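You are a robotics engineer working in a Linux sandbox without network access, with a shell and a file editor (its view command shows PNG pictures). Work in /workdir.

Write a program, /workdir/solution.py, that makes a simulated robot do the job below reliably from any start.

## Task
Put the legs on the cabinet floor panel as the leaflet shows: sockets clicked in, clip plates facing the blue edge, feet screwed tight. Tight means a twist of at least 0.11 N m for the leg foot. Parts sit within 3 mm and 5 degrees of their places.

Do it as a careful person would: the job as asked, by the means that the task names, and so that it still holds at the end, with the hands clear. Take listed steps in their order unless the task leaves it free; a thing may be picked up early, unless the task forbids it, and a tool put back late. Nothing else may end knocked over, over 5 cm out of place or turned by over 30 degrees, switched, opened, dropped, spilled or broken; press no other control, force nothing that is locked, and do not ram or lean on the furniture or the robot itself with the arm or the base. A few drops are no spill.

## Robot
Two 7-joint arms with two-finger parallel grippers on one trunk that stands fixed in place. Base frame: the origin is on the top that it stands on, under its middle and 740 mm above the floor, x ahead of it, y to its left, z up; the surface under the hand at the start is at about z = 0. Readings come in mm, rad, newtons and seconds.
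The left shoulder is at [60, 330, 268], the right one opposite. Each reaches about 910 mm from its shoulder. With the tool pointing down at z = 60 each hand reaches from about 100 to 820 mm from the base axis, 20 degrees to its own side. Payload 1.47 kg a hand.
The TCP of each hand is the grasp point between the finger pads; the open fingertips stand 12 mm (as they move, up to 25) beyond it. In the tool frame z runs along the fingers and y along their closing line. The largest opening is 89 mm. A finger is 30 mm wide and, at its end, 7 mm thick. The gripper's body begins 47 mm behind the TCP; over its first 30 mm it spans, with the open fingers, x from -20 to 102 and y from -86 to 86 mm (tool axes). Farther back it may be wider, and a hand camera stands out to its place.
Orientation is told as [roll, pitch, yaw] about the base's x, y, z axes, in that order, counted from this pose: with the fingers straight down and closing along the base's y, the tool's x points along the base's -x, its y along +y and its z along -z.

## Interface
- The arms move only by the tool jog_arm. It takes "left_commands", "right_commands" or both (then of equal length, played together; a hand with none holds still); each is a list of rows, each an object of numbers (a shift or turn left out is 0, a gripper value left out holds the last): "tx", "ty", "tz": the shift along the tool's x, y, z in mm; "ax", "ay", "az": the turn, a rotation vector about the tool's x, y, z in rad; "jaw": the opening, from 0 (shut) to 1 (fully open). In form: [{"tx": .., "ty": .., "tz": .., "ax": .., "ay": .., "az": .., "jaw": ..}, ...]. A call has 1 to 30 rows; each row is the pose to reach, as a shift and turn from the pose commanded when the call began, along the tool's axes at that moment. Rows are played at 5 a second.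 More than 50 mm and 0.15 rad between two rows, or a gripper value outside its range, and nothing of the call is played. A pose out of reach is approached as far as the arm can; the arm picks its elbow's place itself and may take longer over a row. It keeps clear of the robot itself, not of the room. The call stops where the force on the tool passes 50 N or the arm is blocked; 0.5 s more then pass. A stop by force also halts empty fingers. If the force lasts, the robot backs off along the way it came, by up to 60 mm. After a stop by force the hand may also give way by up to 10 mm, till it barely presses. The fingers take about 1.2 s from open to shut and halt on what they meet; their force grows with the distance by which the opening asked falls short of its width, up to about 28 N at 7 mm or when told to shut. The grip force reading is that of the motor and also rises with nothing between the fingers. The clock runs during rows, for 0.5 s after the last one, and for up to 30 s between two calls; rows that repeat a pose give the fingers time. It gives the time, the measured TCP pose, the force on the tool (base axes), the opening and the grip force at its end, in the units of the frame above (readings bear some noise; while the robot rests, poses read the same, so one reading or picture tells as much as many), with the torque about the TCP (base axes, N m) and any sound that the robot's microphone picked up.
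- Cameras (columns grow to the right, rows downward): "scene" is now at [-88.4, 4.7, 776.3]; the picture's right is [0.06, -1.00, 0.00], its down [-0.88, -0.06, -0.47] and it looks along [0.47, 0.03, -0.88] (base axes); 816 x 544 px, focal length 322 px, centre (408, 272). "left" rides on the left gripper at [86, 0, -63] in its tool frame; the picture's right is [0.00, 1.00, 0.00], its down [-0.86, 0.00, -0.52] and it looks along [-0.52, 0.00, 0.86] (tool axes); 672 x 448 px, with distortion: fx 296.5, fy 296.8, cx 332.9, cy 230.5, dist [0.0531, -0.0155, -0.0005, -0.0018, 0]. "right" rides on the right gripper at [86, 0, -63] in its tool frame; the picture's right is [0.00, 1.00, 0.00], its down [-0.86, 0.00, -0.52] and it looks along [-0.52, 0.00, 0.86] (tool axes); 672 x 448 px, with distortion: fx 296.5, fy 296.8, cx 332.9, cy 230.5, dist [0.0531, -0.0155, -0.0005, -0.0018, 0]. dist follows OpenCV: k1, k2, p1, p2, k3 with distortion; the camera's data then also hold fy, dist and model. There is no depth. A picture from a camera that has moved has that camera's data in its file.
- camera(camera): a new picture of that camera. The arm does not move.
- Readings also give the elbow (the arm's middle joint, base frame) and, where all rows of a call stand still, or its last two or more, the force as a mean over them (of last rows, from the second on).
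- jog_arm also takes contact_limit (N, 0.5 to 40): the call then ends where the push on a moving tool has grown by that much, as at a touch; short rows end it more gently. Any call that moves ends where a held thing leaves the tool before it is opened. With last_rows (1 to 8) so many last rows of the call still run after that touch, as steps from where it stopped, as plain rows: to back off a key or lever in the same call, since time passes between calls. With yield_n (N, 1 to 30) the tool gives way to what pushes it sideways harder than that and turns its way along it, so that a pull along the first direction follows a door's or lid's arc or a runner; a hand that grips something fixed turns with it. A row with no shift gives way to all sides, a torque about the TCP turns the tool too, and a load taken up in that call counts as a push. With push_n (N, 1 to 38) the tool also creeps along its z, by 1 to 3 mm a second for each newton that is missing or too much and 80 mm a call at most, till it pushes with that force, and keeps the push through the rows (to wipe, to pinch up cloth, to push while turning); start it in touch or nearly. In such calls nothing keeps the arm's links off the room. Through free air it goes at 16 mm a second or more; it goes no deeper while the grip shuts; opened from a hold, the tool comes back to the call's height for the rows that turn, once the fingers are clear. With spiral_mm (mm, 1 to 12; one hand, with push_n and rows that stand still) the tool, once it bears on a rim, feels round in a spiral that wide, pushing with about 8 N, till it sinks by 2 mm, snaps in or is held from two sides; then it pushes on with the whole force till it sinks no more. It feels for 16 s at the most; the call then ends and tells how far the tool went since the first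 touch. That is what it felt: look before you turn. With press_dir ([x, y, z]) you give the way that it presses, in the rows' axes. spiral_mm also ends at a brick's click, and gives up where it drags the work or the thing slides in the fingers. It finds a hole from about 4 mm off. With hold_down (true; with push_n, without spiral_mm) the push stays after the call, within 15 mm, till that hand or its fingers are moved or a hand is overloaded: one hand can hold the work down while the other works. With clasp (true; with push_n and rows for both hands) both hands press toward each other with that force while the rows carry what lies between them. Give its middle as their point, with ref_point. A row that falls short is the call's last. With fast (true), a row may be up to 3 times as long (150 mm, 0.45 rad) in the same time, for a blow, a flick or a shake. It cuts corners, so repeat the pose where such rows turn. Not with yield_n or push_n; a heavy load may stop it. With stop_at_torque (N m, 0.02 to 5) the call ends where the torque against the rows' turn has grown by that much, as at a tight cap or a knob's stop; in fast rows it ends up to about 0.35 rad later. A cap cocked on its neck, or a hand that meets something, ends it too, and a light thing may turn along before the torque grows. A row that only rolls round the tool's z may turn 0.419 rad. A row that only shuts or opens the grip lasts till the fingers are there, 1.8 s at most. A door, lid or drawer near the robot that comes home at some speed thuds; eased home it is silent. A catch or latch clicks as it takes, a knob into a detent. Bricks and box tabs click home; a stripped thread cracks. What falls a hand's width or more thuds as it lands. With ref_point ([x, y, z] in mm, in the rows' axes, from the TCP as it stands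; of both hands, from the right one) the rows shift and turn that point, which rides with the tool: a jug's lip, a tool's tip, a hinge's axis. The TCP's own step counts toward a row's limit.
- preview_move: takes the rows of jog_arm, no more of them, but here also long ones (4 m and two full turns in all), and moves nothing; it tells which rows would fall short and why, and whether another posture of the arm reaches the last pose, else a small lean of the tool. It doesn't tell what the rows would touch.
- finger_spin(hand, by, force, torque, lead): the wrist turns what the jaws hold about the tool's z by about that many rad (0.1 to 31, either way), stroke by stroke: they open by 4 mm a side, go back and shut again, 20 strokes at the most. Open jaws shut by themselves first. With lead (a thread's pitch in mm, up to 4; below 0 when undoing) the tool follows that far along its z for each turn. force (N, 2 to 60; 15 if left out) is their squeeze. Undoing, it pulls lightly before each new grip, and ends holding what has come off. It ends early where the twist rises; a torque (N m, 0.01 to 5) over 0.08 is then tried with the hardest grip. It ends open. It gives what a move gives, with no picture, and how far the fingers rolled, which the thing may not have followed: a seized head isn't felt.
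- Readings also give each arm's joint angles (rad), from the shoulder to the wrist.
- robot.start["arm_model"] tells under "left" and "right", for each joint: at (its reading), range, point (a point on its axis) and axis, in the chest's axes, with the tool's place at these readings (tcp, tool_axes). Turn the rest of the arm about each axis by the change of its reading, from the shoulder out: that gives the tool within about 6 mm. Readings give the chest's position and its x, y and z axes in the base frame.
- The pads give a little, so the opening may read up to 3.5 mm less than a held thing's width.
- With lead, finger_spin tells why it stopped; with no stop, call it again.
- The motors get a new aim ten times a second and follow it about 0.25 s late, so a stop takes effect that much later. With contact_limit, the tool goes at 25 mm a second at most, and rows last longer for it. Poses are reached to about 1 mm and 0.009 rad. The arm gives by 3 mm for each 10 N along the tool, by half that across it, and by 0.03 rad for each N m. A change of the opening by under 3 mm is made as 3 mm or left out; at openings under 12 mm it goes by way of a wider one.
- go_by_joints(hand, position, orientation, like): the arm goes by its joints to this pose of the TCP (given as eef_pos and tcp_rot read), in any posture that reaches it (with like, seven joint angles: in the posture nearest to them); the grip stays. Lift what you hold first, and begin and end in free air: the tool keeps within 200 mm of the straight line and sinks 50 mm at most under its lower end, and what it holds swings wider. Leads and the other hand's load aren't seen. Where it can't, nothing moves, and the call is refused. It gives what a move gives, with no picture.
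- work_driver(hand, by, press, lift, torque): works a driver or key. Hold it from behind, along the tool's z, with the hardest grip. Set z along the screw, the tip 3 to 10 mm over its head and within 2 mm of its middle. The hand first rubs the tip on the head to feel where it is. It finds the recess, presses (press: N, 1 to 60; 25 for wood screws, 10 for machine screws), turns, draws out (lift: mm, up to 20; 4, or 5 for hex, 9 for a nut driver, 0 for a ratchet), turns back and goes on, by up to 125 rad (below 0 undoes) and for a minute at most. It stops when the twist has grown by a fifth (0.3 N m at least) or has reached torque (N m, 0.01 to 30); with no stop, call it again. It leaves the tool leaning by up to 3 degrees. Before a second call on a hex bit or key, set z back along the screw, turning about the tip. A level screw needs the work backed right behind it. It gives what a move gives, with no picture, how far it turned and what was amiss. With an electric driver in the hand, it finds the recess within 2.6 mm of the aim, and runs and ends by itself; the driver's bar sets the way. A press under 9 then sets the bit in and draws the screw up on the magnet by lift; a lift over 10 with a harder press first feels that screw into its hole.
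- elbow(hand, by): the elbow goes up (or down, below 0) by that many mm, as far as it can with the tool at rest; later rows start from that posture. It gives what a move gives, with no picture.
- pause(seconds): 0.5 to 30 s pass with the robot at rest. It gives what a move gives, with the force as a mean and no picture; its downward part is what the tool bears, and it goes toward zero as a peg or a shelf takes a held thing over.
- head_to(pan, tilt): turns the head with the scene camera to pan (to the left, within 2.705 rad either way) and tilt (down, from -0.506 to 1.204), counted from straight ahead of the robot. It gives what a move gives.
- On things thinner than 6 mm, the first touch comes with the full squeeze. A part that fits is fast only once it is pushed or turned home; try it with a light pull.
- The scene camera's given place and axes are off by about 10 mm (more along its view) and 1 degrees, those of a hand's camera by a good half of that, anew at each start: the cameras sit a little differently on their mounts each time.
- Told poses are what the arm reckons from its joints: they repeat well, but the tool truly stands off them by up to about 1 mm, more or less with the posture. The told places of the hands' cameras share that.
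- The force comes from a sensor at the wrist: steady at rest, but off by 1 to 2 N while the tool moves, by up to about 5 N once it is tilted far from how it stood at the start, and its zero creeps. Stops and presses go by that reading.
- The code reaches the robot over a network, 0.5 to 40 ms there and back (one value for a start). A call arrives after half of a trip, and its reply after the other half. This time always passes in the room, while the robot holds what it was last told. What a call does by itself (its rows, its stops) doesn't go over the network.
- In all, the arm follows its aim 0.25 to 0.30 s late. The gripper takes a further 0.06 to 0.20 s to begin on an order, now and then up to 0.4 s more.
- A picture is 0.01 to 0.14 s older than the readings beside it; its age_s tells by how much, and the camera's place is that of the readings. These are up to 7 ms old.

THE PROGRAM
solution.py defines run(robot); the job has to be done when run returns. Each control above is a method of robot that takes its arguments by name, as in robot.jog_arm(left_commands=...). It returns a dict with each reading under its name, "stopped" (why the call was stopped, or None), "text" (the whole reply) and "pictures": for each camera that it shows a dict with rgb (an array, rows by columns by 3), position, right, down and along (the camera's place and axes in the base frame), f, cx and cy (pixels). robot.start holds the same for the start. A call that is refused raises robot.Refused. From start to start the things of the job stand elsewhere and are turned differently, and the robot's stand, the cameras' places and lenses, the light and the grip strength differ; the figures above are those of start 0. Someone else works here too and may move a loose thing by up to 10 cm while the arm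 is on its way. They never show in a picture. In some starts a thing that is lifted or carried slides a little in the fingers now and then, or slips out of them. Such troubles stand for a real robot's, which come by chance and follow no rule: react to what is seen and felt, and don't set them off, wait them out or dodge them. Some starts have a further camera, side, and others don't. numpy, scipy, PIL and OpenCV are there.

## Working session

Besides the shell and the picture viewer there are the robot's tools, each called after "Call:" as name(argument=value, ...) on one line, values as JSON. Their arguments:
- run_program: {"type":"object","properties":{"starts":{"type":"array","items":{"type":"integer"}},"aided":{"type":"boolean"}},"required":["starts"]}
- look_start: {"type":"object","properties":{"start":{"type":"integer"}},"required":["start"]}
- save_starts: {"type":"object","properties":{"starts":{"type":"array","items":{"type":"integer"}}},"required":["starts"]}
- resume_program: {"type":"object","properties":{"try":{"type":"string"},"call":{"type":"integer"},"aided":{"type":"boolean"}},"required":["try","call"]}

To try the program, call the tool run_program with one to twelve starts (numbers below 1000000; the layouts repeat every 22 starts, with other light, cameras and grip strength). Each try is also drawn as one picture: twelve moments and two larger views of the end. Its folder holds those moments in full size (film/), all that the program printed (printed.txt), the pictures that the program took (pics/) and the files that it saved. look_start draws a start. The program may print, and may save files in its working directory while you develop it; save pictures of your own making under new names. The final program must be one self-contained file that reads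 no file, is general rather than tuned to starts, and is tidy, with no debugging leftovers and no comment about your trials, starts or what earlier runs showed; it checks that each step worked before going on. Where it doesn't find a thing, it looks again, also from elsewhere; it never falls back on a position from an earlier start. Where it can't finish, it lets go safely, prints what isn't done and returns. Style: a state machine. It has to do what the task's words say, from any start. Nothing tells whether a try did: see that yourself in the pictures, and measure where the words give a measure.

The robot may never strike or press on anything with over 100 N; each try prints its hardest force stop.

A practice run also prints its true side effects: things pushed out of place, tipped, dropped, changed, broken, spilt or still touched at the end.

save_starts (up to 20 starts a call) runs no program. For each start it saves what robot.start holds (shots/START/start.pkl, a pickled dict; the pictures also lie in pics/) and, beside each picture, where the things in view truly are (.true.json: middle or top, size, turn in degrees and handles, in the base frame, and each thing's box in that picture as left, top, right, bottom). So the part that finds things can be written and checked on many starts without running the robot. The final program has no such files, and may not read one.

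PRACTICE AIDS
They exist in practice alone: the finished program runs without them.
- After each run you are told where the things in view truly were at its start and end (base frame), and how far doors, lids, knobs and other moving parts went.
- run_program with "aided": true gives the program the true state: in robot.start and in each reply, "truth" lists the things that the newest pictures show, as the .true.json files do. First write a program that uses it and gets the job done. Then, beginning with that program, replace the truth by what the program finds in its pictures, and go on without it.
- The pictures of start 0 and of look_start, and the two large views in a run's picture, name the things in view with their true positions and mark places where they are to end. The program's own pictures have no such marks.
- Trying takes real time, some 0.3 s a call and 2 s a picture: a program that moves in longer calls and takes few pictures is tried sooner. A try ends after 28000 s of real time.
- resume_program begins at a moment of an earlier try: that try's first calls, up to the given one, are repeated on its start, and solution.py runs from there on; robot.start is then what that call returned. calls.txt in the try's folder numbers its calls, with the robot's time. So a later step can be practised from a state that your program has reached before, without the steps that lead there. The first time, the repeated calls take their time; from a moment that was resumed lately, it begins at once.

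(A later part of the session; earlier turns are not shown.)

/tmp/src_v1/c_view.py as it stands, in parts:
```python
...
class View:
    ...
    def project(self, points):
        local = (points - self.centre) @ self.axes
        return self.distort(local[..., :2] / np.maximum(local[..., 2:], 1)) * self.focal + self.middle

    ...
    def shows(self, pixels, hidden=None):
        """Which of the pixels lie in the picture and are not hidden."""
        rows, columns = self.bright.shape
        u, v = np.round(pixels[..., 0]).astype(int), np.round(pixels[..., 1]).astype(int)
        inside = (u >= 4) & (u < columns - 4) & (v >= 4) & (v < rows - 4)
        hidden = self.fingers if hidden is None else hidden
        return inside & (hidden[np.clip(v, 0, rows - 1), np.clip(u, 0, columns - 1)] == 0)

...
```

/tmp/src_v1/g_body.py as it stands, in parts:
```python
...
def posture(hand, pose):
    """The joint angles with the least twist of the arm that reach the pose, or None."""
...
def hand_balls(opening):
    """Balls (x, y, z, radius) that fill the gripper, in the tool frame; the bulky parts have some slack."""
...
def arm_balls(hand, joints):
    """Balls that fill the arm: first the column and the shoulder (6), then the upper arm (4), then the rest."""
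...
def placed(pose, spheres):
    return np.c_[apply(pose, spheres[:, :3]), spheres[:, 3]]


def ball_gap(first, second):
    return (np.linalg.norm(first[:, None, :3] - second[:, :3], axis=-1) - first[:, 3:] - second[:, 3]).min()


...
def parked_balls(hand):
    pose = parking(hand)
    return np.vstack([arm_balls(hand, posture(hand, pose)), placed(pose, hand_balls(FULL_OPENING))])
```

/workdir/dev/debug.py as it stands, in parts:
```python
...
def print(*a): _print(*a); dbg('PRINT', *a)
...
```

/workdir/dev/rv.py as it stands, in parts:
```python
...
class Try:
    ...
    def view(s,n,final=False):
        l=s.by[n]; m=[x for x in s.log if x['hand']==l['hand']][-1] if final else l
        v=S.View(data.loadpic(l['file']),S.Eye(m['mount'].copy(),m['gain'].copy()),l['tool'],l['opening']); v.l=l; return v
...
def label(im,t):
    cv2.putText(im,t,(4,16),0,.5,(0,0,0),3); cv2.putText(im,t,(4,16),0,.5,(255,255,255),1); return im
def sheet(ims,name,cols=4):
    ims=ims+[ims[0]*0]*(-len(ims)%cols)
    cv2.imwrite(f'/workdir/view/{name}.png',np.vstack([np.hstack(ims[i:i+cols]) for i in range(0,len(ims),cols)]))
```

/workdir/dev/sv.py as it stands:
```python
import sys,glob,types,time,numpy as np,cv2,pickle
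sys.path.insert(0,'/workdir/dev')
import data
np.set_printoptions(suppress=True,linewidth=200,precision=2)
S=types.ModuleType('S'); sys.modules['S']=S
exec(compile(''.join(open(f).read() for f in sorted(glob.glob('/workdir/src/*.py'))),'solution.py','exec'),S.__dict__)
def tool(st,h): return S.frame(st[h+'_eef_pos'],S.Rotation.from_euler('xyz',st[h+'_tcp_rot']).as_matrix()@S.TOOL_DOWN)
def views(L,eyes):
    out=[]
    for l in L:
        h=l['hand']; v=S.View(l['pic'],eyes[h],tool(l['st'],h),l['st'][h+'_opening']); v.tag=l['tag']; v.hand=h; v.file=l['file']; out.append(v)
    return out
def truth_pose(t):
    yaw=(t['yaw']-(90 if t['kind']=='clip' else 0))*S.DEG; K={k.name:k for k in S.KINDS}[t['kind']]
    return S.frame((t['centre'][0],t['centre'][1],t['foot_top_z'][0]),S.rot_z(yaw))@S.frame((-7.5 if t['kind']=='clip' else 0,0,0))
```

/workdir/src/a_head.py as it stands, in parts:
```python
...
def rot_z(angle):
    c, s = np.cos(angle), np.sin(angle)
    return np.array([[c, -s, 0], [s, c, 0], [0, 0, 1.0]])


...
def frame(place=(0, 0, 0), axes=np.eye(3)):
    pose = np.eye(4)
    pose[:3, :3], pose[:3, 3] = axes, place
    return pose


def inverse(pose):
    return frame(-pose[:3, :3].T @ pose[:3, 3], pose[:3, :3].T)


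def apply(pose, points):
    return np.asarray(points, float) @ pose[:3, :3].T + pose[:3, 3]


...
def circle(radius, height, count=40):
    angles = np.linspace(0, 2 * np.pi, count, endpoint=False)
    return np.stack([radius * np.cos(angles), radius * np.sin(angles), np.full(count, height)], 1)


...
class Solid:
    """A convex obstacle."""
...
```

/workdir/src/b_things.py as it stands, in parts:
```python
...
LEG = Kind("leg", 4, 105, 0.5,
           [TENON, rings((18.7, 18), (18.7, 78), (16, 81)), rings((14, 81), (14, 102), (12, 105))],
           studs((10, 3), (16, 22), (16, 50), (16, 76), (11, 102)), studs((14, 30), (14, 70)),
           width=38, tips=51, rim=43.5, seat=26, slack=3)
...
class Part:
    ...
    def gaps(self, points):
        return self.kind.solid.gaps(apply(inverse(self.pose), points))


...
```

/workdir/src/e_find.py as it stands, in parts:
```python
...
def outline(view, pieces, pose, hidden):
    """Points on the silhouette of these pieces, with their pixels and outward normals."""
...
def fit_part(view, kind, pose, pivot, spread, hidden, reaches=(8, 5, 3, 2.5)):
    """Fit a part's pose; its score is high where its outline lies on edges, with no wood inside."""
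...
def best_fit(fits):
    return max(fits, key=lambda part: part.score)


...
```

```bash
cd /workdir/runs && for s in 101 102 103; do echo START $s; n=$(grep -n "slipped" 026_start$s/debug.txt | head -1 | cut -d: -f1); sed -n "$((n-12)),$((n+5))p" 026_start$s/debug.txt | cut -c1-230; done; grep -h -B1 -A3 "leaves\|left the\|slip" 026_start102/calls.txt | head -20 | cut -c1-300
```

```text
START 101
   374 t648 l jog1  [345.4 -121.4 69.6] [0.5 0.1 119.8] F[1.0 0.8 -0.6] T[-0.09 0.14 -0.13] op62.8  
   375 t649 l jog2  [347.0 -121.9 69.8] [0.5 0.1 119.8] F[0.7 0.9 -0.2] T[-0.11 0.09 -0.13] op62.8  
   376 t650 l jog2  [345.4 -122.9 69.8] [0.5 0.1 119.8] F[1.3 0.8 -0.5] T[-0.09 0.19 -0.12] op62.8  
   377 t650 l jog2  [347.3 -121.2 69.6] [0.5 0.1 119.8] F[0.8 0.7 -0.5] T[-0.07 0.11 -0.12] op62.8  
   378 t652 l jog4 cont6 [347.0 -121.4 54.6] [0.6 0.1 119.8] F[0.5 -0.1 0.3] T[0.02 0.08 -0.00] op62.8  
   379 t654 l jog1  [347.0 -121.3 54.6] [0.6 0.1 119.8] F[0.4 0.2 0.3] T[-0.04 0.06 0.01] op48.0  
   380 t655 l jog5  [346.8 -121.1 155.4] [0.2 -0.1 119.8] F[0.4 0.0 -0.3] T[0.00 0.06 -0.01] op48.0  
   381 look
  load clip s0.58 in tool [-0.15, 0.3, 36.47] ax[0.1, 0.6] yaw0.9 moved [-0.2, -0.3, -0.9] [0.0, -0.0, -0.8]
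== aim cpu102
   382 t656 l jog1  [347.4 -121.0 179.8] [0.2 -0.1 119.8] F[0.5 -0.1 -0.1] T[0.03 0.07 -0.02] op48.0  
   383 t658 l go_  [370.1 -199.9 206.4] [-0.7 -0.9 94.7] F[0.3 0.0 0.1] T[0.00 0.07 0.01] op16.0 stopped (left hand): the held thing left the tool; the commanded pose is now the measured one thud
PRINT Setback: the clip slipped out of the fingers
== recover cpu102
   384 t659 l jog1  [369.6 -199.0 206.5] [-0.8 -0.7 95.1] F[0.5 0.2 0.0] T[-0.03 0.07 -0.00] op28.0  
   385 t660 l jog3  [369.8 -198.5 239.5] [-0.8 -0.7 95.1] F[0.5 -0.1 -0.3] T[0.01 0.08 -0.01] op28.0  
   386 t662 l jog1  [369.8 -198.7 239.6] [-0.8 -0.7 95.1] F[0.7 -0.2 -0.4] T[0.03 0.10 -0.01] op88.8  
   387 look
START 102
   141 t234 l jog4 cont8 [240.4 436.6 65.6] [0.0 -0.1 -149.6] F[0.0 -0.2 0.6] T[0.03 0.00 0.01] op59.5  
   142 look
   143 t234 l jog1  [242.1 437.0 65.7] [0.0 -0.1 -150.2] F[0.1 -0.1 0.5] T[0.01 0.02 0.01] op59.5  
   144 t236 l jog7 cont6 [241.8 437.2 41.8] [0.0 -0.1 -150.1] F[-0.2 -0.1 0.2] T[0.02 -0.03 0.00] op59.5  
   145 t238 l jog1  [241.8 437.2 41.9] [0.1 -0.1 -150.1] F[-0.2 0.1 0.3] T[0.01 -0.03 0.00] op45.9  
   146 t240 l jog5  [241.7 436.8 141.8] [0.1 -0.1 -150.1] F[0.0 0.1 -0.4] T[-0.01 -0.01 -0.01] op45.9  
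   147 look
  load socket s1.00 in tool [-0.03, 0.25, 42.13] ax[-0.2, 0.1] yaw29.9 moved [0.2, -0.2, -0.2] [0.0, -0.0, 0.0]
== aim cpu29
   148 t241 l jog1  [242.7 437.1 166.7] [0.0 -0.1 -150.2] F[0.0 0.1 -0.1] T[0.01 -0.01 0.00] op45.9  
   149 t245 l go_  [394.5 -20.2 191.1] [0.0 -0.3 -60.1] F[-0.3 0.1 -0.3] T[0.01 -0.06 0.00] op45.9  
   150 t246 l jog3 cont8 [395.1 -19.8 182.1] [0.1 -0.2 -60.2] F[0.0 0.2 0.1] T[-0.03 -0.01 0.00] op12.9 stopped in row 1 (left hand): the held thing left the tool; the commanded pose is now the measured one thud
PRINT Setback: the socket slipped out of the fingers
== recover cpu30
   151 t247 l jog1  [395.1 -19.7 182.0] [0.1 -0.2 -60.2] F[-0.1 0.2 0.1] T[-0.01 -0.02 0.00] op24.5  
   152 t248 l jog4  [394.7 -19.8 240.0] [0.1 -0.2 -60.2] F[-0.2 -0.1 0.2] T[0.03 -0.04 0.00] op24.5  
   153 t250 l jog1  [394.8 -19.9 240.0] [0.1 -0.2 -60.2] F[-0.1 0.0 0.3] T[0.02 -0.03 0.00] op88.7  
   154 look
START 103
   502 t815 r jog2  [358.7 -29.5 154.4] [0.2 0.1 -120.4] F[-0.4 -0.1 0.1] T[0.02 -0.04 0.00] op62.0  
   503 look
   504 t819 r jog4 cont8 [358.7 -30.4 68.9] [-0.4 -0.2 -120.5] F[-0.2 0.7 0.0] T[-0.09 -0.02 0.00] op62.0  
   505 look
   506 t820 r jog1  [358.2 -29.6 69.5] [0.1 0.1 -121.0] F[-0.3 0.1 0.1] T[-0.02 -0.02 0.00] op62.0  
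   507 t821 r jog4 cont6 [358.5 -30.4 55.2] [0.1 0.1 -121.0] F[0.1 -0.1 0.1] T[0.02 0.01 0.00] op62.0  
   508 t823 r jog1  [358.3 -30.1 55.1] [0.1 0.1 -121.0] F[0.1 -0.1 -0.1] T[0.03 0.01 -0.01] op48.0  
   509 t825 r jog5  [357.7 -29.7 155.2] [0.1 0.1 -121.0] F[0.3 0.0 -0.5] T[0.02 0.04 -0.02] op48.0  
   510 look
  load clip s0.59 in tool [-0.87, -1.42, 37.27] ax[0.4, 0.1] yaw179.4 moved [1.1, -1.4, -1.2] [-0.0, -0.3, 0.7]
== aim cpu52
   511 t826 r go_  [314.7 -120.4 210.0] [0.3 1.3 -157.6] F[0.1 -0.4 0.5] T[0.08 -0.03 0.01] op17.6 stopped (right hand): the held thing left the tool; the commanded pose is now the measured one thud
PRINT Setback: the clip slipped out of the fingers
== recover cpu52
   512 t828 r jog1  [313.1 -120.0 208.6] [0.3 1.2 -157.5] F[0.1 -0.1 0.1] T[0.01 -0.01 -0.01] op30.0  
   513 t829 r jog3  [313.5 -119.7 240.0] [0.3 1.2 -157.5] F[0.2 0.1 -0.1] T[0.00 0.01 -0.01] op30.0  
   514 t831 r jog1  [313.5 -119.8 240.0] [0.3 1.2 -157.5] F[0.2 0.0 -0.1] T[0.00 0.01 -0.01] op88.8  
   515 look
```

```bash
cd /workdir/runs && for s in 11 100 101 102 103 104 105 106; do echo START $s; grep -n "  load" 026_start$s/debug.txt | sed 's/ in tool.*moved/ moved/; s/, /,/g' | grep -v "moved \[-\?[01]\.[0-9],-\?[01]\.[0-9],-\?0\.[0-9]\]" | cut -c1-130; done
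```

```text
START 11
111:  load socket s0.88 moved [-3.0,-0.0,-0.6] [-0.0,1.3,0.0]
163:  load socket s0.88 moved [0.2,0.5,-4.4] [0.9,-0.5,-0.0]
212:  load socket s0.94 moved [0.3,0.1,-5.1] [0.5,-0.6,0.0]
START 100
658:  load foot s0.94 moved [-0.0,0.2,-1.2] [0.1,0.0,-0.0]
START 101
200:  load socket s0.89 moved [0.1,-0.1,-2.5] [0.3,-0.5,0.0]
START 102
START 103
234:  load leg s0.82 moved [1.3,-0.9,2.5] [-3.9,1.8,88.5]
516:  load leg s0.80 moved [-0.0,2.0,2.6] [1.3,-4.5,88.6]
696:  load clip s0.59 moved [1.1,-1.4,-1.2] [-0.0,-0.3,0.7]
START 104
414:  load leg s0.87 moved [-0.2,-0.2,1.0] [-0.5,3.3,3.3]
473:  load clip s0.60 moved [-2.1,-0.9,0.7] [0.0,0.1,-2.8]
START 105
199:  load socket s0.81 moved [-1.7,2.0,-0.9] [1.1,0.9,0.0]
START 106
107:  load socket s0.78 moved [-2.6,-3.5,-1.6] [-0.5,0.4,-0.0]
795:  load foot s0.81 moved [-1.1,-1.7,-4.7] [-2.4,1.4,0.0]
```

```bash
cd /workdir/dev && cat > t44.py <<'E'
from rv import *
ims=[]
for tag,c in (('026_start101',(358,-128,43)),('026_start102',(453,-22,39)),('026_start103',(310,-106,43))):
    T=Try(tag); n0=[l['n'] for l in T.log if l['state']=='recover'][-1]; c=np.array(c,float); cand=[]
    for l in T.log:
        if l['n']>=n0:
            v=T.view(l['n']); p=v.project(c[None])
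            if v.shows(p)[0] and 60<p[0,0]<612 and 60<p[0,1]<388: cand.append((np.linalg.norm(v.centre-c),l['n'],v,p[0]))
    cand.sort(key=lambda x:x[0])
    for d,n,v,p in cand[:1]+cand[1:12:4]:
        w=int(296*80/d); x0,y0=np.clip(p.astype(int)-w,0,np.array([672,448])-2*w)
        ims.append(label(cv2.resize((255*(v.rgb[y0:y0+2*w,x0:x0+2*w,::-1]/255.)**.7).astype(np.uint8),(330,330),interpolation=cv2.INTER_CUBIC),f'{tag[9:]} {n} d{d:.0f}'))
sheet(ims,'a',4)
E
python3 t44.py; cat ../shots/0/pics/000_scene.true.json 2>/dev/null | head -c 900
```

```text
{"time_s": 0.0, "things": [{"name": "cabinet leg", "centre": [295.0, 476.0, 52.0], "size": [38.0, 38.0, 104.0], "yaw": -79.0, "tilt": 0, "foot_top_z": [0.0, 105.0], "box": [219, 247, 249, 276]}, {"name": "toe kick clip", "centre": [551.0, 410.0, 10.0], "size": [50.0, 55.0, 20.0], "yaw": 154.0, "tilt": 0, "foot_top_z": [0.0, 20.0], "box": [275, 186, 299, 206]}, {"name": "cabinet leg", "centre": [443.0, -160.0, 52.0], "size": [38.0, 38.0, 104.0], "yaw": -157.0, "tilt": 0, "foot_top_z": [0.0, 105.0], "box": [470, 211, 488, 241]}, {"name": "toe kick clip", "centre": [394.0, -287.0, 10.0], "size": [50.0, 55.0, 20.0], "yaw": 160.0, "tilt": 0, "foot_top_z": [0.0, 20.0], "box": [510, 240, 535, 262]}, {"name": "cabinet leg", "centre": [418.0, 347.0, 52.0], "size": [38.0, 38.0, 104.0], "yaw": 95.0, "tilt": 0, "foot_top_z": [0.0, 105.0], "box": [283, 210, 305, 240]}, {"name": "cabinet leg", "centre
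```

View /workdir/view/a.png

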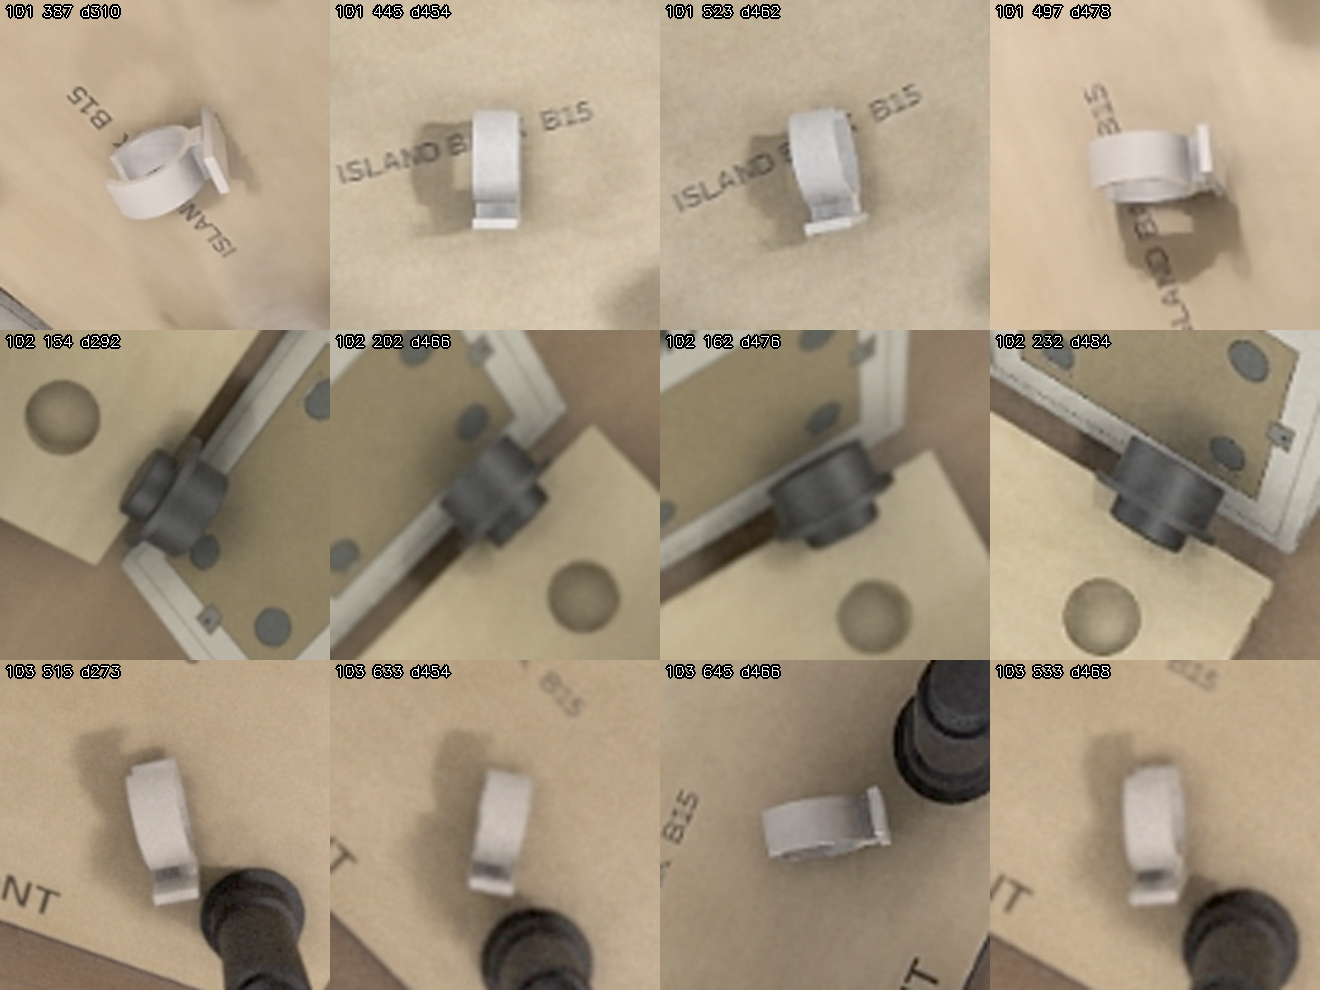

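```bash
cd /workdir/runs && show(){ n=$(grep -n "$2" 026_start$1/debug.txt | sed -n "${5:-1}p" | cut -d: -f1); echo "--- $1 $2"; sed -n "$((n-$3)),$((n+$4))p" 026_start$1/debug.txt | cut -c1-175; }; show 11 "fell short" 6 12; show 101 "fell short" 4 6; show 100 "passed its limit" 5 3; show 105 "passed its limit" 5 3; show 106 "no free way" 5 6
```

```text
--- 11 fell short
   182 look
   183 t291 l jog1  [98.0 -176.3 142.2] [0.7 -29.8 -148.6] F[0.4 0.0 1.9] T[0.04 -0.02 0.00] op52.1  
   184 t292 l jog2  [97.8 -175.4 142.1] [0.6 -29.8 -148.6] F[0.6 0.2 2.0] T[0.02 0.00 0.01] op52.1  
   185 t297 l jog21 cont6 [63.8 -196.5 72.5] [0.6 -29.8 -148.6] F[0.0 0.2 0.0] T[-0.02 0.00 0.02] op52.1  
   186 t298 l jog1  [63.8 -196.5 72.4] [0.6 -29.8 -148.6] F[0.0 0.1 0.2] T[-0.02 -0.02 0.01] op37.7  
   187 t300 l jog5  [69.7 -192.5 109.9] [0.6 -29.8 -148.5] F[-0.2 0.2 -0.7] T[-0.05 -0.03 0.03] op37.7  
PRINT Setback: the left arm did not arrive: it fell short
== recover cpu40
   188 t300 l jog6  [69.6 -192.7 109.8] [0.6 -29.8 -148.6] F[-0.1 0.3 -0.7] T[-0.05 -0.01 0.03] op37.7  
== aim cpu40
PRINT Setback: the left arm has no free way
== recover cpu40
   189 t301 l jog7  [69.6 -192.7 109.8] [0.6 -29.8 -148.6] F[-0.2 0.4 -0.7] T[-0.06 -0.02 0.03] op37.7  
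== aim cpu40
PRINT Setback: the left arm has no free way
== recover cpu40
   190 t302 l jog7  [69.6 -192.7 109.8] [0.6 -29.8 -148.6] F[-0.2 0.3 -0.7] T[-0.05 -0.03 0.03] op37.7  
== aim cpu40
== put_down cpu40
--- 101 fell short
   213 t335 r go_  [228.5 118.9 215.3] [-0.1 0.0 -115.0] F[0.2 0.2 0.3] T[-0.03 0.05 0.00] op51.6  
   214 t339 r jog4 cont8 [160.1 164.3 177.8] [0.1 -0.1 -115.1] F[0.1 0.1 0.5] T[-0.01 0.02 0.00] op51.6  
   215 look
   216 t340 r jog2 cont8 [158.2 165.3 167.1] [0.1 -0.1 -115.1] F[0.1 -0.1 0.5] T[0.00 0.04 0.01] op51.6  
PRINT Setback: the right arm did not arrive: it fell short
== recover cpu35
   217 t342 r jog1  [158.2 165.3 167.0] [0.1 -0.1 -115.1] F[0.0 -0.2 0.5] T[0.02 0.01 0.01] op63.6  
   218 t342 r jog5  [158.2 165.3 167.1] [0.1 -0.1 -115.1] F[0.0 -0.2 0.3] T[0.03 0.02 0.01] op63.6  
   219 t343 r jog1  [158.2 165.3 167.0] [0.1 -0.1 -115.1] F[0.0 0.2 0.3] T[-0.03 0.01 0.01] op88.4  
   220 look
== choose cpu36
--- 100 passed its limit
   197 t302 l jog3  [394.9 159.0 50.5] [0.1 -0.3 49.5] F[-1.7 0.5 7.5] T[0.07 0.07 0.01] op45.2  
== click cpu33
   198 t303 l jog1  [394.9 159.1 50.5] [0.1 -0.3 49.5] F[-0.9 -0.6 7.1] T[0.05 0.10 0.01] op45.2  
   199 t305 l jog8 push25 [395.2 159.0 50.3] [0.2 -0.3 49.5] F[-8.3 3.0 24.5] T[0.14 0.27 0.01] op45.2  
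   200 t306 l jog1  [395.1 159.0 50.3] [0.1 -0.3 49.6] F[-6.3 3.1 23.6] T[0.15 0.26 0.01] op45.2  
   201 t307 l jog8 push38 [394.7 159.3 47.0] [0.0 -0.2 49.5] F[-0.4 0.3 1.2] T[-0.09 0.00 -0.01] op45.2 stopped in row 4 (left hand): the force on the tool passed its limit at
== let_go cpu33
   202 t308 l jog1  [394.8 159.2 46.9] [0.4 -0.6 49.5] F[0.0 -0.6 0.3] T[0.08 -0.01 0.00] op55.4  
   203 t309 l jog4  [393.9 159.5 137.0] [0.3 -0.6 49.5] F[0.3 -0.6 -0.2] T[0.08 0.04 0.00] op55.4  
--- 105 passed its limit
   175 t290 l jog3  [444.7 210.3 51.1] [-0.1 0.1 119.7] F[-2.5 1.0 8.2] T[0.03 0.21 -0.01] op45.2  
== click cpu36
   176 t291 l jog1  [444.7 210.3 51.1] [-0.1 0.1 119.7] F[-2.4 0.6 8.3] T[0.08 0.23 -0.02] op45.2  
   177 t293 l jog8 push25 [444.8 210.2 50.8] [0.1 0.1 119.7] F[-10.9 3.4 25.5] T[0.11 0.41 0.00] op45.2  
   178 t294 l jog1  [444.7 210.2 50.8] [0.0 0.1 119.8] F[-7.7 3.4 21.9] T[0.07 0.37 -0.02] op45.2  
   179 t295 l jog8 push38 [444.9 209.6 47.0] [0.0 0.1 119.8] F[-0.8 0.0 2.6] T[0.06 0.03 0.01] op45.2 stopped in row 4 (left hand): the force on the tool passed its limit at 5
== let_go cpu36
   180 t296 l jog1  [444.8 209.7 46.9] [0.0 0.1 119.8] F[-0.2 -0.3 0.6] T[0.06 -0.03 -0.01] op55.3  
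   181 t297 l jog4  [444.0 210.3 136.4] [-0.2 0.2 119.7] F[0.0 -0.4 0.4] T[0.06 -0.01 -0.01] op55.3  
--- 106 no free way
   246 t416 l jog1  [260.9 119.1 59.9] [0.2 0.3 135.0] F[-0.3 0.0 0.8] T[-0.01 -0.04 0.01] op45.6  
   247 t417 l jog5  [260.5 119.0 160.3] [0.2 0.2 135.1] F[0.1 0.1 -0.3] T[-0.01 0.02 0.00] op45.6  
   248 look
  load socket s0.95 in tool [-0.9, -0.17, 41.13] ax[0.3, 0.2] yaw120.0 moved [0.1, -0.6, -0.2] [0.1, 0.0, 0.0]
== aim cpu55
PRINT Setback: the left arm has no free way
== recover cpu55
   249 t419 l jog6  [260.8 119.2 239.7] [0.1 0.2 135.0] F[0.1 0.2 -0.5] T[-0.04 0.01 -0.01] op45.6  
== aim cpu55
   250 t422 l go_  [345.8 -19.4 190.0] [0.5 0.2 -149.9] F[0.1 -0.1 -0.2] T[0.01 0.02 -0.01] op45.6  
   251 t424 l jog3 cont8 [345.0 -17.7 135.0] [-0.1 0.4 -150.0] F[-0.1 -0.1 -0.6] T[0.01 -0.02 0.00] op45.6  
   252 look
```

```bash
cd /workdir/runs && show(){ n=$(grep -n "$2" 026_start$1/debug.txt | sed -n "${5:-1}p" | cut -d: -f1); echo "--- $1 $2"; sed -n "$((n-$3)),$((n+$4))p" 026_start$1/debug.txt | cut -c1-150; }; sed -n 232,256p 026_start103/debug.txt | cut -c1-150; grep -n "load leg\|pick.*leg\|did not" 026_start103/debug.txt | cut -c1-150; sed -n 103,128p 026_start106/debug.txt | cut -c1-150;  grep -n "load sock\|pick.*sock\|did not" 026_start106/debug.txt | cut -c1-150
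```

```text
   173 t286 r jog2 cont8 [274.9 -170.2 192.6] [0.3 -0.1 -125.7] F[0.1 0.5 -0.2] T[-0.07 0.01 -0.01] op38.0  
   174 look
  load leg s0.82 in tool [1.72, -1.57, 72.38] ax[-3.8, 0.2] yaw-157.5 moved [1.3, -0.9, 2.5] [-3.9, 1.8, 88.5]
  panel [-0.02, -0.02, 0.06] 0.01
  fitted socket 1 s1.00 off [-0.1, -0.2, 0.1] [0.1, -0.1, 0.1]
== insert cpu31
   175 t289 r jog3 cont8 [276.6 -168.6 119.8] [0.3 -3.5 -124.3] F[-0.2 0.4 -0.6] T[-0.06 -0.04 0.00] op38.0  
   176 t294 r jog24 cont8 [277.2 -167.7 102.3] [-0.3 -3.0 -124.5] F[0.3 2.8 -1.7] T[0.25 0.05 -0.16] op38.0 stopped in row 23 (right hand): the force 
   177 t295 r jog3  [277.2 -167.3 102.2] [-0.1 -3.5 -124.5] F[-2.3 2.7 5.0] T[0.27 0.14 -0.30] op38.0  
   178 t296 r jog2  [276.6 -168.7 119.8] [0.2 -3.9 -124.0] F[0.0 -0.2 -0.5] T[0.03 0.01 -0.01] op38.0  
   179 t297 r jog1  [276.8 -168.4 119.6] [0.2 -3.7 -126.7] F[0.4 -0.4 -0.3] T[0.06 0.07 -0.01] op38.0  
   180 t298 r jog2  [276.6 -169.4 119.2] [0.1 -3.7 -126.7] F[0.2 -0.3 -0.1] T[0.04 0.05 0.00] op38.0  
   181 t300 r jog23 cont8 [277.2 -168.6 116.3] [-0.3 -3.4 -126.5] F[-0.8 2.0 1.4] T[0.07 0.09 0.01] op38.0 stopped in row 9 (right hand): the force on
   182 t302 r jog3  [277.4 -168.3 115.9] [-0.5 -3.3 -126.5] F[-2.7 2.7 6.4] T[0.14 0.20 0.02] op38.0  
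   183 t303 r jog2  [277.0 -169.8 118.7] [-0.1 -3.5 -126.6] F[0.3 0.4 -0.6] T[-0.06 0.04 0.00] op38.0  
   184 t303 r jog1  [276.1 -167.3 120.3] [0.2 -4.0 -124.3] F[0.0 -0.1 0.3] T[0.01 -0.01 0.00] op38.0  
   185 t308 r jog24 cont8 [276.5 -167.2 101.7] [0.2 -3.9 -124.3] F[0.7 0.5 1.3] T[0.04 -0.03 0.00] op38.0 stopped in row 23 (right hand): the force on
   186 t310 r jog3  [276.4 -167.3 101.7] [0.2 -3.7 -124.3] F[-0.4 -0.4 7.1] T[0.11 0.00 0.02] op38.0  
   187 t311 r jog2  [276.0 -167.7 118.9] [0.2 -4.1 -124.3] F[0.2 0.5 -0.6] T[-0.06 0.03 -0.01] op38.0  
   188 t312 r jog2  [276.1 -168.7 118.8] [0.2 -4.0 -124.3] F[0.0 0.4 -0.5] T[-0.05 0.00 0.00] op38.0  
   189 t317 r jog23 cont8 [276.5 -168.0 101.7] [0.0 -3.5 -124.4] F[0.9 0.5 1.0] T[0.07 0.05 -0.02] op38.0 stopped in row 22 (right hand): the force on
   190 t318 r jog3  [276.7 -167.9 101.7] [-0.1 -3.7 -124.4] F[-2.4 0.7 8.1] T[0.19 0.20 -0.02] op38.0  
   191 t319 r jog2  [275.7 -168.7 118.8] [0.2 -4.0 -124.4] F[-0.1 -0.3 -0.4] T[0.05 -0.03 0.00] op38.0  
PRINT Setback: the leg did not go in
== recover cpu31
214:== pick cpu30 right leg [456.4, -250.1, 0.0] hole 1 lean 0 room 17 op 52
228:  load leg s0.67 in tool [0.44, -0.71, 74.87] ax[0.0, 0.2] yaw-69.0 moved [-0.6, 0.5, 0.1] [0.1, 0.1, 88.7]
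234:  load leg s0.82 in tool [1.72, -1.57, 72.38] ax[-3.8, 0.2] yaw-157.5 moved [1.3, -0.9, 2.5] [-3.9, 1.8, 88.5]
255:PRINT Setback: the leg did not go in
261:  load leg s0.81 in tool [3.11, -1.55, 72.73] ax[-4.1, -0.0] yaw-155.1 moved [-1.3, -0.5, -0.4] [0.1, 0.3, -2.4]
286:== pick cpu33 left leg [541.3, 437.9, 0.0] hole 0 lean 0 room 17 op 52
300:  load leg s0.99 in tool [-1.13, 0.3, 75.1] ax[0.1, -0.4] yaw-50.3 moved [0.2, -0.2, 0.1] [-0.0, -0.0, 80.3]
306:  load leg s0.96 in tool [-0.95, 0.35, 75.15] ax[0.1, -0.4] yaw-50.2 moved [0.1, -0.2, -0.1] [0.0, 0.0, -0.1]
323:== pick cpu35 left leg [378.9, 318.2, 0.0] hole 2 lean 0 room 17 op 52
334:  load leg s0.96 in tool [0.27, 0.46, 74.79] ax[0.2, -0.3] yaw8.7 moved [-0.2, -0.5, 0.1] [0.0, 0.2, -8.9]
340:  load leg s0.75 in tool [1.27, 0.21, 75.17] ax[-0.0, -0.4] yaw-81.9 moved [1.0, 0.4, -0.4] [-0.2, -0.2, 90.6]
364:PRINT Setback: the leg did not go in
370:  load leg s0.86 in tool [1.84, 0.16, 75.47] ax[-0.1, -0.4] yaw-80.5 moved [0.1, -0.6, -0.3] [-0.1, -0.0, -1.4]
394:PRINT Setback: the leg did not go in
400:  load leg s0.88 in tool [1.86, -0.35, 75.59] ax[-0.3, -0.3] yaw-168.5 moved [0.5, 0.1, -0.1] [-0.1, 0.0, 88.0]
429:PRINT Setback: the leg did not go in
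437:  load leg s0.72 in tool [2.7, -0.34, 75.81] ax[-0.4, -0.3] yaw-167.6 moved [-0.8, -0.2, -0.2] [-0.0, 0.1, -0.8]
445:== pick cpu38 left leg [359.3, -30.0, 19.0] hole 2 lean 0 room 17 op 52
458:  load leg s0.90 in tool [-0.01, 0.13, 74.75] ax[0.0, -0.4] yaw-171.4 moved [0.0, 0.1, 0.2] [0.0, -0.0, 1.2]
464:  load leg s0.93 in tool [-0.42, 0.17, 74.59] ax[0.0, -0.4] yaw98.1 moved [0.4, 0.1, 0.2] [0.0, 0.0, 90.5]
482:== pick cpu40 right leg [146.9, -227.6, 0.0] hole None lean 20 room 17 op 52
493:  load leg s0.50 in tool [16.86, -1.19, 71.51] ax[-19.5, 0.6] yaw60.2 moved [-1.4, -0.1, 0.4] [0.2, 0.6, 1.6]
497:  load leg s0.54 in tool [16.39, -1.25, 71.38] ax[-19.4, 0.4] yaw60.7 moved [-0.3, -0.3, 0.3] [-0.2, -0.1, -0.5]
505:== pick cpu42 right leg [359.3, -30.0, 19.0] hole 3 lean 0 room 17 op 52
516:  load leg s0.80 in tool [2.22, -1.01, 72.57] ax[-4.4, -0.1] yaw-28.9 moved [-0.0, 2.0, 2.6] [1.3, -4.5, 88.6]
520:  load leg s0.81 in tool [2.05, -1.44, 72.64] ax[-4.5, -0.2] yaw-27.6 moved [0.1, 0.5, -0.1] [-0.1, 0.0, -1.3]
541:PRINT Setback: the leg did not go in
547:  load leg s0.88 in tool [3.2, -1.42, 72.89] ax[-4.6, -0.1] yaw-28.4 moved [1.0, -0.5, -0.3] [-0.0, -0.2, 0.8]
   85 t143 r jog8 cont6 [138.5 -166.9 45.0] [-0.1 -30.1 -130.1] F[-0.5 -1.0 0.1] T[0.13 -0.06 -0.02] op60.5  
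   86 t145 r jog1  [138.7 -166.8 45.1] [0.1 -29.9 -130.2] F[-0.3 -0.7 0.2] T[0.06 -0.04 -0.02] op45.9  
   87 t146 r jog5  [162.3 -139.0 135.0] [0.1 -29.9 -130.3] F[-0.5 -0.6 -0.4] T[0.08 -0.06 -0.01] op45.9  
   88 look
  load socket s0.78 in tool [9.56, 0.21, 48.43] ax[-28.0, 0.1] yaw53.6 moved [-2.6, -3.5, -1.6] [-0.5, 0.4, -0.0]
== aim cpu25
   89 t148 r jog3  [163.1 -138.8 190.6] [0.1 -29.9 -130.3] F[-0.7 -0.2 -1.2] T[-0.02 -0.05 0.02] op45.9  
   90 t150 r go_  [245.4 182.5 180.4] [0.3 -29.3 139.5] F[-0.8 -0.8 -0.3] T[0.09 -0.08 -0.02] op45.9  
   91 t155 r jog4 cont8 [186.1 250.8 142.0] [-0.2 -28.9 140.2] F[-0.5 -0.8 -0.4] T[0.10 -0.03 -0.01] op45.9  
   92 look
  load socket s0.84 in tool [9.69, 0.19, 48.56] ax[-28.0, 0.1] yaw53.6 moved [0.0, 0.0, -0.2] [0.0, -0.0, 0.0]
  panel [1.24, -0.94, -0.12] 0.05
== insert cpu25
   93 t158 r jog3 cont8 [187.9 250.2 69.4] [0.3 -29.3 140.1] F[-0.8 -0.3 -0.5] T[0.03 -0.06 0.02] op45.9  
   94 t161 r jog16 cont4 [187.2 250.6 64.5] [0.3 -29.3 140.0] F[0.5 -0.5 1.0] T[0.08 0.08 -0.01] op45.9 stopped in row 9 (right hand): the force on th
   95 t162 r jog3  [187.2 250.4 64.5] [0.1 -29.4 140.2] F[-0.4 -1.7 5.5] T[0.09 0.03 -0.03] op45.9  
   96 t163 r jog2  [187.4 250.2 68.4] [0.4 -29.2 140.0] F[0.3 -0.2 0.1] T[0.03 0.02 -0.01] op45.9  
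   97 t164 r jog2  [187.9 249.2 68.6] [0.3 -29.3 140.0] F[0.2 -0.2 0.1] T[0.02 0.01 -0.01] op45.9  
   98 t166 r jog16 cont4 [188.2 249.9 64.4] [0.4 -29.3 140.0] F[-0.4 -0.6 1.0] T[0.05 -0.04 -0.04] op45.9 stopped in row 9 (right hand): the force on 
   99 t167 r jog3  [187.9 249.5 64.3] [0.0 -29.3 140.2] F[-0.3 -1.5 5.4] T[0.08 -0.08 -0.05] op45.9  
   100 t168 r jog2  [187.7 249.0 68.7] [0.4 -29.3 140.0] F[-0.3 0.3 0.0] T[-0.02 -0.04 0.00] op45.9  
   101 t169 r jog2  [186.5 249.0 68.8] [0.3 -29.3 140.0] F[-0.1 0.3 0.1] T[-0.03 -0.02 0.01] op45.9  
   102 t171 r jog16 cont4 [187.2 249.7 64.2] [0.3 -29.3 140.0] F[0.5 -0.6 0.5] T[0.12 0.09 -0.01] op45.9 stopped in row 9 (right hand): the force on t
   103 t172 r jog3  [187.1 250.2 64.1] [0.2 -29.3 140.1] F[0.3 -2.1 5.0] T[0.07 0.03 -0.04] op45.9  
   104 t173 r jog2  [186.9 248.9 69.2] [0.4 -29.2 140.0] F[0.2 -0.4 0.1] T[0.05 0.02 -0.01] op45.9  
   105 t174 r jog2  [186.8 248.4 69.0] [0.4 -29.3 140.0] F[0.3 -0.4 0.4] T[0.04 0.02 -0.02] op45.9  
51:== pick cpu22 right socket [224.5, -143.9, 0.0] hole 1 lean 0 room 17 op 60
63:  load socket s0.84 in tool [-0.99, 0.21, 42.37] ax[-0.1, -0.0] yaw50.1 moved [0.0, -0.3, -0.3] [0.1, -0.0, 0.0]
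69:  load socket s0.91 in tool [-1.46, 0.31, 42.27] ax[-0.1, -0.0] yaw50.1 moved [-0.2, -0.4, 0.1] [0.0, -0.0, -0.0]
94:== pick cpu24 right socket [131.0, -176.3, 0.0] hole 0 lean 30 room 17 op 60
107:  load socket s0.78 in tool [9.56, 0.21, 48.43] ax[-28.0, 0.1] yaw53.6 moved [-2.6, -3.5, -1.6] [-0.5, 0.4, -0.0]
113:  load socket s0.84 in tool [9.69, 0.19, 48.56] ax[-28.0, 0.1] yaw53.6 moved [0.0, 0.0, -0.2] [0.0, -0.0, 0.0]
134:PRINT Setback: the socket did not go in
140:  load socket s0.78 in tool [9.21, 0.16, 48.52] ax[-28.1, 0.1] yaw53.7 moved [-0.3, -0.3, 0.3] [0.1, -0.0, 0.0]
159:PRINT Setback: the socket did not go in
165:  load socket s0.87 in tool [10.46, 0.15, 47.89] ax[-29.9, 0.1] yaw54.3 moved [0.9, 1.1, -0.1] [1.7, -1.4, 0.0]
199:== pick cpu28 left socket [44.0, 224.3, 0.0] hole None lean 30 room 17 op 60
210:== pick cpu44 left socket [-35.1, 208.8, 0.0] hole None lean 20 room 17 op 60
226:  load socket s0.76 in tool [7.54, 0.09, 44.77] ax[-20.0, -0.3] yaw-138.1 moved [0.4, 0.4, -0.0] [-0.1, 0.1, -0.0]
233:  load socket s0.69 in tool [7.67, 0.27, 45.03] ax[-20.0, -0.3] yaw-138.1 moved [-0.1, 0.1, -0.3] [-0.0, 0.0, -0.0]
241:== pick cpu51 left socket [259.9, 120.7, 19.0] hole 2 lean 0 room 17 op 60
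255:  load socket s0.97 in tool [-0.34, -0.13, 41.96] ax[-0.2, 0.2] yaw-110.0 moved [0.3, 0.5, -0.2] [-0.1, 0.0, 0.0]
261:  load socket s0.97 in tool [-0.45, 0.2, 41.93] ax[-0.2, 0.2] yaw-110.0 moved [-0.3, 0.2, 0.0] [0.0, -0.0, -0.0]
281:== pick cpu52 left socket [-15.8, 448.1, 0.0] hole None lean 20 room 17 op 60
295:  load socket s0.81 in tool [7.29, 0.11, 44.89] ax[-19.8, 0.1] yaw118.2 moved [0.3, -0.3, 0.1] [0.1, 0.0, 0.0]
301:  load socket s0.79 in tool [6.91, 0.01, 45.18] ax[-19.9, 0.1] yaw118.2 moved [0.1, -0.5, -0.1] [0.1, 0.1, 0.0]
309:== pick cpu54 left socket [259.9, 120.7, 19.0] hole 3 lean 0 room 17 op 60
320:  load socket s0.95 in tool [-0.9, -0.17, 41.13] ax[0.3, 0.2] yaw120.0 moved [0.1, -0.6, -0.2] [0.1, 0.0, 0.0]
329:  load socket s0.96 in tool [-0.48, -0.11, 41.54] ax[0.2, 0.2] yaw120.0 moved [-0.2, 0.4, -0.4] [0.0, 0.0, 0.0]
```

```bash
cd /workdir/dev && grep -h "18[78]\b" ../runs/026_start11/calls.txt | head -3 | cut -c1-400; grep -rhi -m3 "preview" ../runs/*/printed.txt ../runs/*/debug.txt 2>/dev/null | head -5 | cut -c1-500; cat > t45.py <<'E'
from rv import *
import re
def pose(p,r): return S.frame(p,S.Rotation.from_euler('xyz',np.array(r)*S.DEG).as_matrix()@S.TOOL_DOWN)
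def gap(h,P):
    q=S.posture(h,P)
    if q is None: return None
    o=S.parked_balls('left' if h=='right' else 'right'); A=np.vstack([S.placed(P,S.hand_balls(50.)),S.arm_balls(h,q)]); nh=len(S.hand_balls(50.))
    D=np.linalg.norm(A[:,None,:3]-o[:,:3],axis=-1)-A[:,3:]-o[:,3]; i,j=np.unravel_index(D.argmin(),D.shape)
    M=[S.Solid(c) for c in S.MAST]; m=min((s.gaps(A[:,:3])-A[:,3]).min() for s in M)
    return round(D.min()),'ball',i-nh,A[i].round(),'other',j,o[j].round(),'mast',round(m),'self',round(S.ball_gap(A[:nh],A[nh:nh+10])),q.round(2)
print(gap('left',pose([69.7,-192.5,109.9],[.6,-29.8,-148.5])))
print(gap('left',pose([63.8,-196.5,72.4],[.6,-29.8,-148.5])))
print(gap('left',pose([98,-176,142],[.6,-29.8,-148.5])))
print(gap('right',pose([158.2,165.3,167.1],[0,0,-115.1])))
print(gap('right',pose([160.1,164.3,177.8],[0,0,-115.1])))
print(gap('right',pose([154,169,140],[0,0,-115.1])))
E
python3 t45.py; sed -n 236,248p ../runs/026_start11/debug.txt | cut -c1-160; grep -n "^== pick" ../runs/026_start101/debug.txt | sed -n 5,7p
```

```text
187 299.7 s jog_arm
188 300.4 s jog_arm
   PREVIEW [162, 393, 43] left hand would fall short: row 16, 17, 18, 19, 20 (row 16: the arm would meet the robot's body; short by 10.0 mm and 0.052 rad; no clear posture reaches the last pose from here) ['stopped', 'text', 'left hand would fall short', 'pictures']
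   PREVIEW [np.float64(153.60478890040667), np.float64(387.7766691226684), 200] left hand would fall short: row 1, 2, 3, 4, 5 (row 1: the arm would meet the robot's body; short by 16.0 mm and 0.087 rad; no clear posture reaches the last pose from here) ['stopped', 'text', 'left hand would fall short', 'pictures']
   PREVIEW [np.float64(145.0952626367333), np.float64(382.5242446569713), 200] left hand would fall short: row 1, 2, 3, 4, 5 (row 1: the arm would meet the robot's body; short by 17.0 mm and 0.087 rad; no clear posture reaches the last pose from here) ['stopped', 'text', 'left hand would fall short', 'pictures']
   PREVIEW [ 164. -390.   40.] every row is in reach
   PREVIEW [ 151. -382.   40.] every row is in reach
(28, 'ball', np.int64(-1), array([  82., -184.,  217.,   28.]), 'other', np.int64(5), array([  91., -276.,  268.,   50.]), 'mast', 56, 'self', 306, array([1.04, 0.26, 0.4 , 2.19, 0.69, 0.6 , 1.41]))
(44, 'ball', np.int64(-7), array([ 131., -183.,  185.,   37.]), 'other', np.int64(5), array([  91., -276.,  268.,   50.]), 'mast', 56, 'self', 302, array([1.  , 0.37, 0.47, 2.19, 0.69, 0.49, 1.38]))
(34, 'ball', np.int64(-1), array([ 110., -167.,  249.,   28.]), 'other', np.int64(5), array([  91., -276.,  268.,   50.]), 'mast', 71, 'self', 309, array([1.04, 0.16, 0.31, 2.2 , 0.69, 0.73, 1.38]))
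(23, 'ball', np.int64(-10), array([136., 176., 272.,  37.]), 'other', np.int64(5), array([ 91., 276., 268.,  50.]), 'mast', 56, 'self', 330, array([1.38, 0.18, 0.  , 2.  , 0.  , 0.96, 0.24]))
(26, 'ball', np.int64(-10), array([137., 175., 283.,  37.]), 'other', np.int64(5), array([ 91., 276., 268.,  50.]), 'mast', 56, 'self', 331, array([1.37, 0.16, 0.  , 1.99, 0.  , 0.99, 0.24]))
(18, 'ball', np.int64(-9), array([131., 180., 270.,  37.]), 'other', np.int64(5), array([ 91., 276., 268.,  50.]), 'mast', 53, 'self', 328, array([ 1.38,  0.23, -0.  ,  2.03,  0.  ,  0.89,  0.25]))
   179 t289 l go_  [104.8 -169.3 158.0] [-0.2 -30.1 -147.6] F[0.5 -0.6 1.7] T[0.12 0.00 -0.03] op52.1  
   180 look
   181 t290 l jog1 cont8 [97.5 -175.2 141.6] [-0.2 -30.1 -147.7] F[0.4 0.1 2.3] T[0.03 -0.06 0.02] op52.1  
   182 look
   183 t291 l jog1  [98.0 -176.3 142.2] [0.7 -29.8 -148.6] F[0.4 0.0 1.9] T[0.04 -0.02 0.00] op52.1  
   184 t292 l jog2  [97.8 -175.4 142.1] [0.6 -29.8 -148.6] F[0.6 0.2 2.0] T[0.02 0.00 0.01] op52.1  
   185 t297 l jog21 cont6 [63.8 -196.5 72.5] [0.6 -29.8 -148.6] F[0.0 0.2 0.0] T[-0.02 0.00 0.02] op52.1  
   186 t298 l jog1  [63.8 -196.5 72.4] [0.6 -29.8 -148.6] F[0.0 0.1 0.2] T[-0.02 -0.02 0.01] op37.7  
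   187 t300 l jog5  [69.7 -192.5 109.9] [0.6 -29.8 -148.5] F[-0.2 0.2 -0.7] T[-0.05 -0.03 0.03] op37.7  
PRINT Setback: the left arm did not arrive: it fell short
== recover cpu40
   188 t300 l jog6  [69.6 -192.7 109.8] [0.6 -29.8 -148.6] F[-0.1 0.3 -0.7] T[-0.05 -0.01 0.03] op37.7  
== aim cpu40
221:== pick cpu32 right leg [209.5, 124.6, 0.0] hole 0 lean 0 room 17 op 52
258:== pick cpu34 right leg [696.4, -298.7, 0.0] hole 1 lean 0 room 17 op 52
294:== pick cpu35 right leg [154.6, 168.6, 0.0] hole 2 lean 0 room 17 op 52
```

```bash
cd /workdir/dev && cat > t46.py <<'E'
from rv import *
T=Try('026_start103'); ims=[]
ls=[l for l in T.log if l['load'] and l['load'][0]=='leg' and l['state']=='aim']
for l in [ls[0],ls[3],ls[-2]]:
    v=T.view(l['n']); L=l['load'][1]; p=v.tool@L; piv=S.frame(S.apply(v.tool,(0,0,14)),v.tool[:3,:3])
    a=S.best_fit(S.fit_part(v,S.LEG,p@S.frame(axes=S.rot_z(t*S.DEG)),piv,(.5,.2,.4,0,.004,.3),v.fingers,(6,4,2.5,2.5)) for t in (0,18,36,54,72))
    b=S.fit_part(v,S.LEG,a.pose,piv,(3,.3,4,0,.08,.3),v.fingers,(24,16,8,4,2.5))
    for f in (a,b):
        h=S.inverse(v.tool)@f.pose
        pts,px,n,sh=S.outline(v,S.LEG.pieces,f.pose,v.fingers); x0,y0,w=233,130,200
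        im=cv2.resize((255*(v.rgb[y0:y0+w,x0:x0+w,::-1]/255.)**.6).astype(np.uint8),(500,500),interpolation=cv2.INTER_CUBIC)
        for q in px: cv2.circle(im,tuple((((q-[x0,y0]+.5)*2.5-.5)*16).astype(int).tolist()),14,(0,255,0),-1,cv2.LINE_AA,4)
        ims.append(label(im,f"{l['n']} {l['hand'][0]} s{f.score:.2f} {h[:3,3].round(1)} t{h[0,2]/S.DEG:.1f}"))
    print(l['hand'],l['mount'])
sheet(ims[0::2]+ims[1::2],'a',3)
E
python3 t46.py
```

```text
right [-3.18  2.38  1.9  -0.    0.   -0.  ]
left [-7.41 -0.17 -8.54 -0.01  0.    0.01]
right [-3.18  2.38  1.9  -0.    0.   -0.  ]
```

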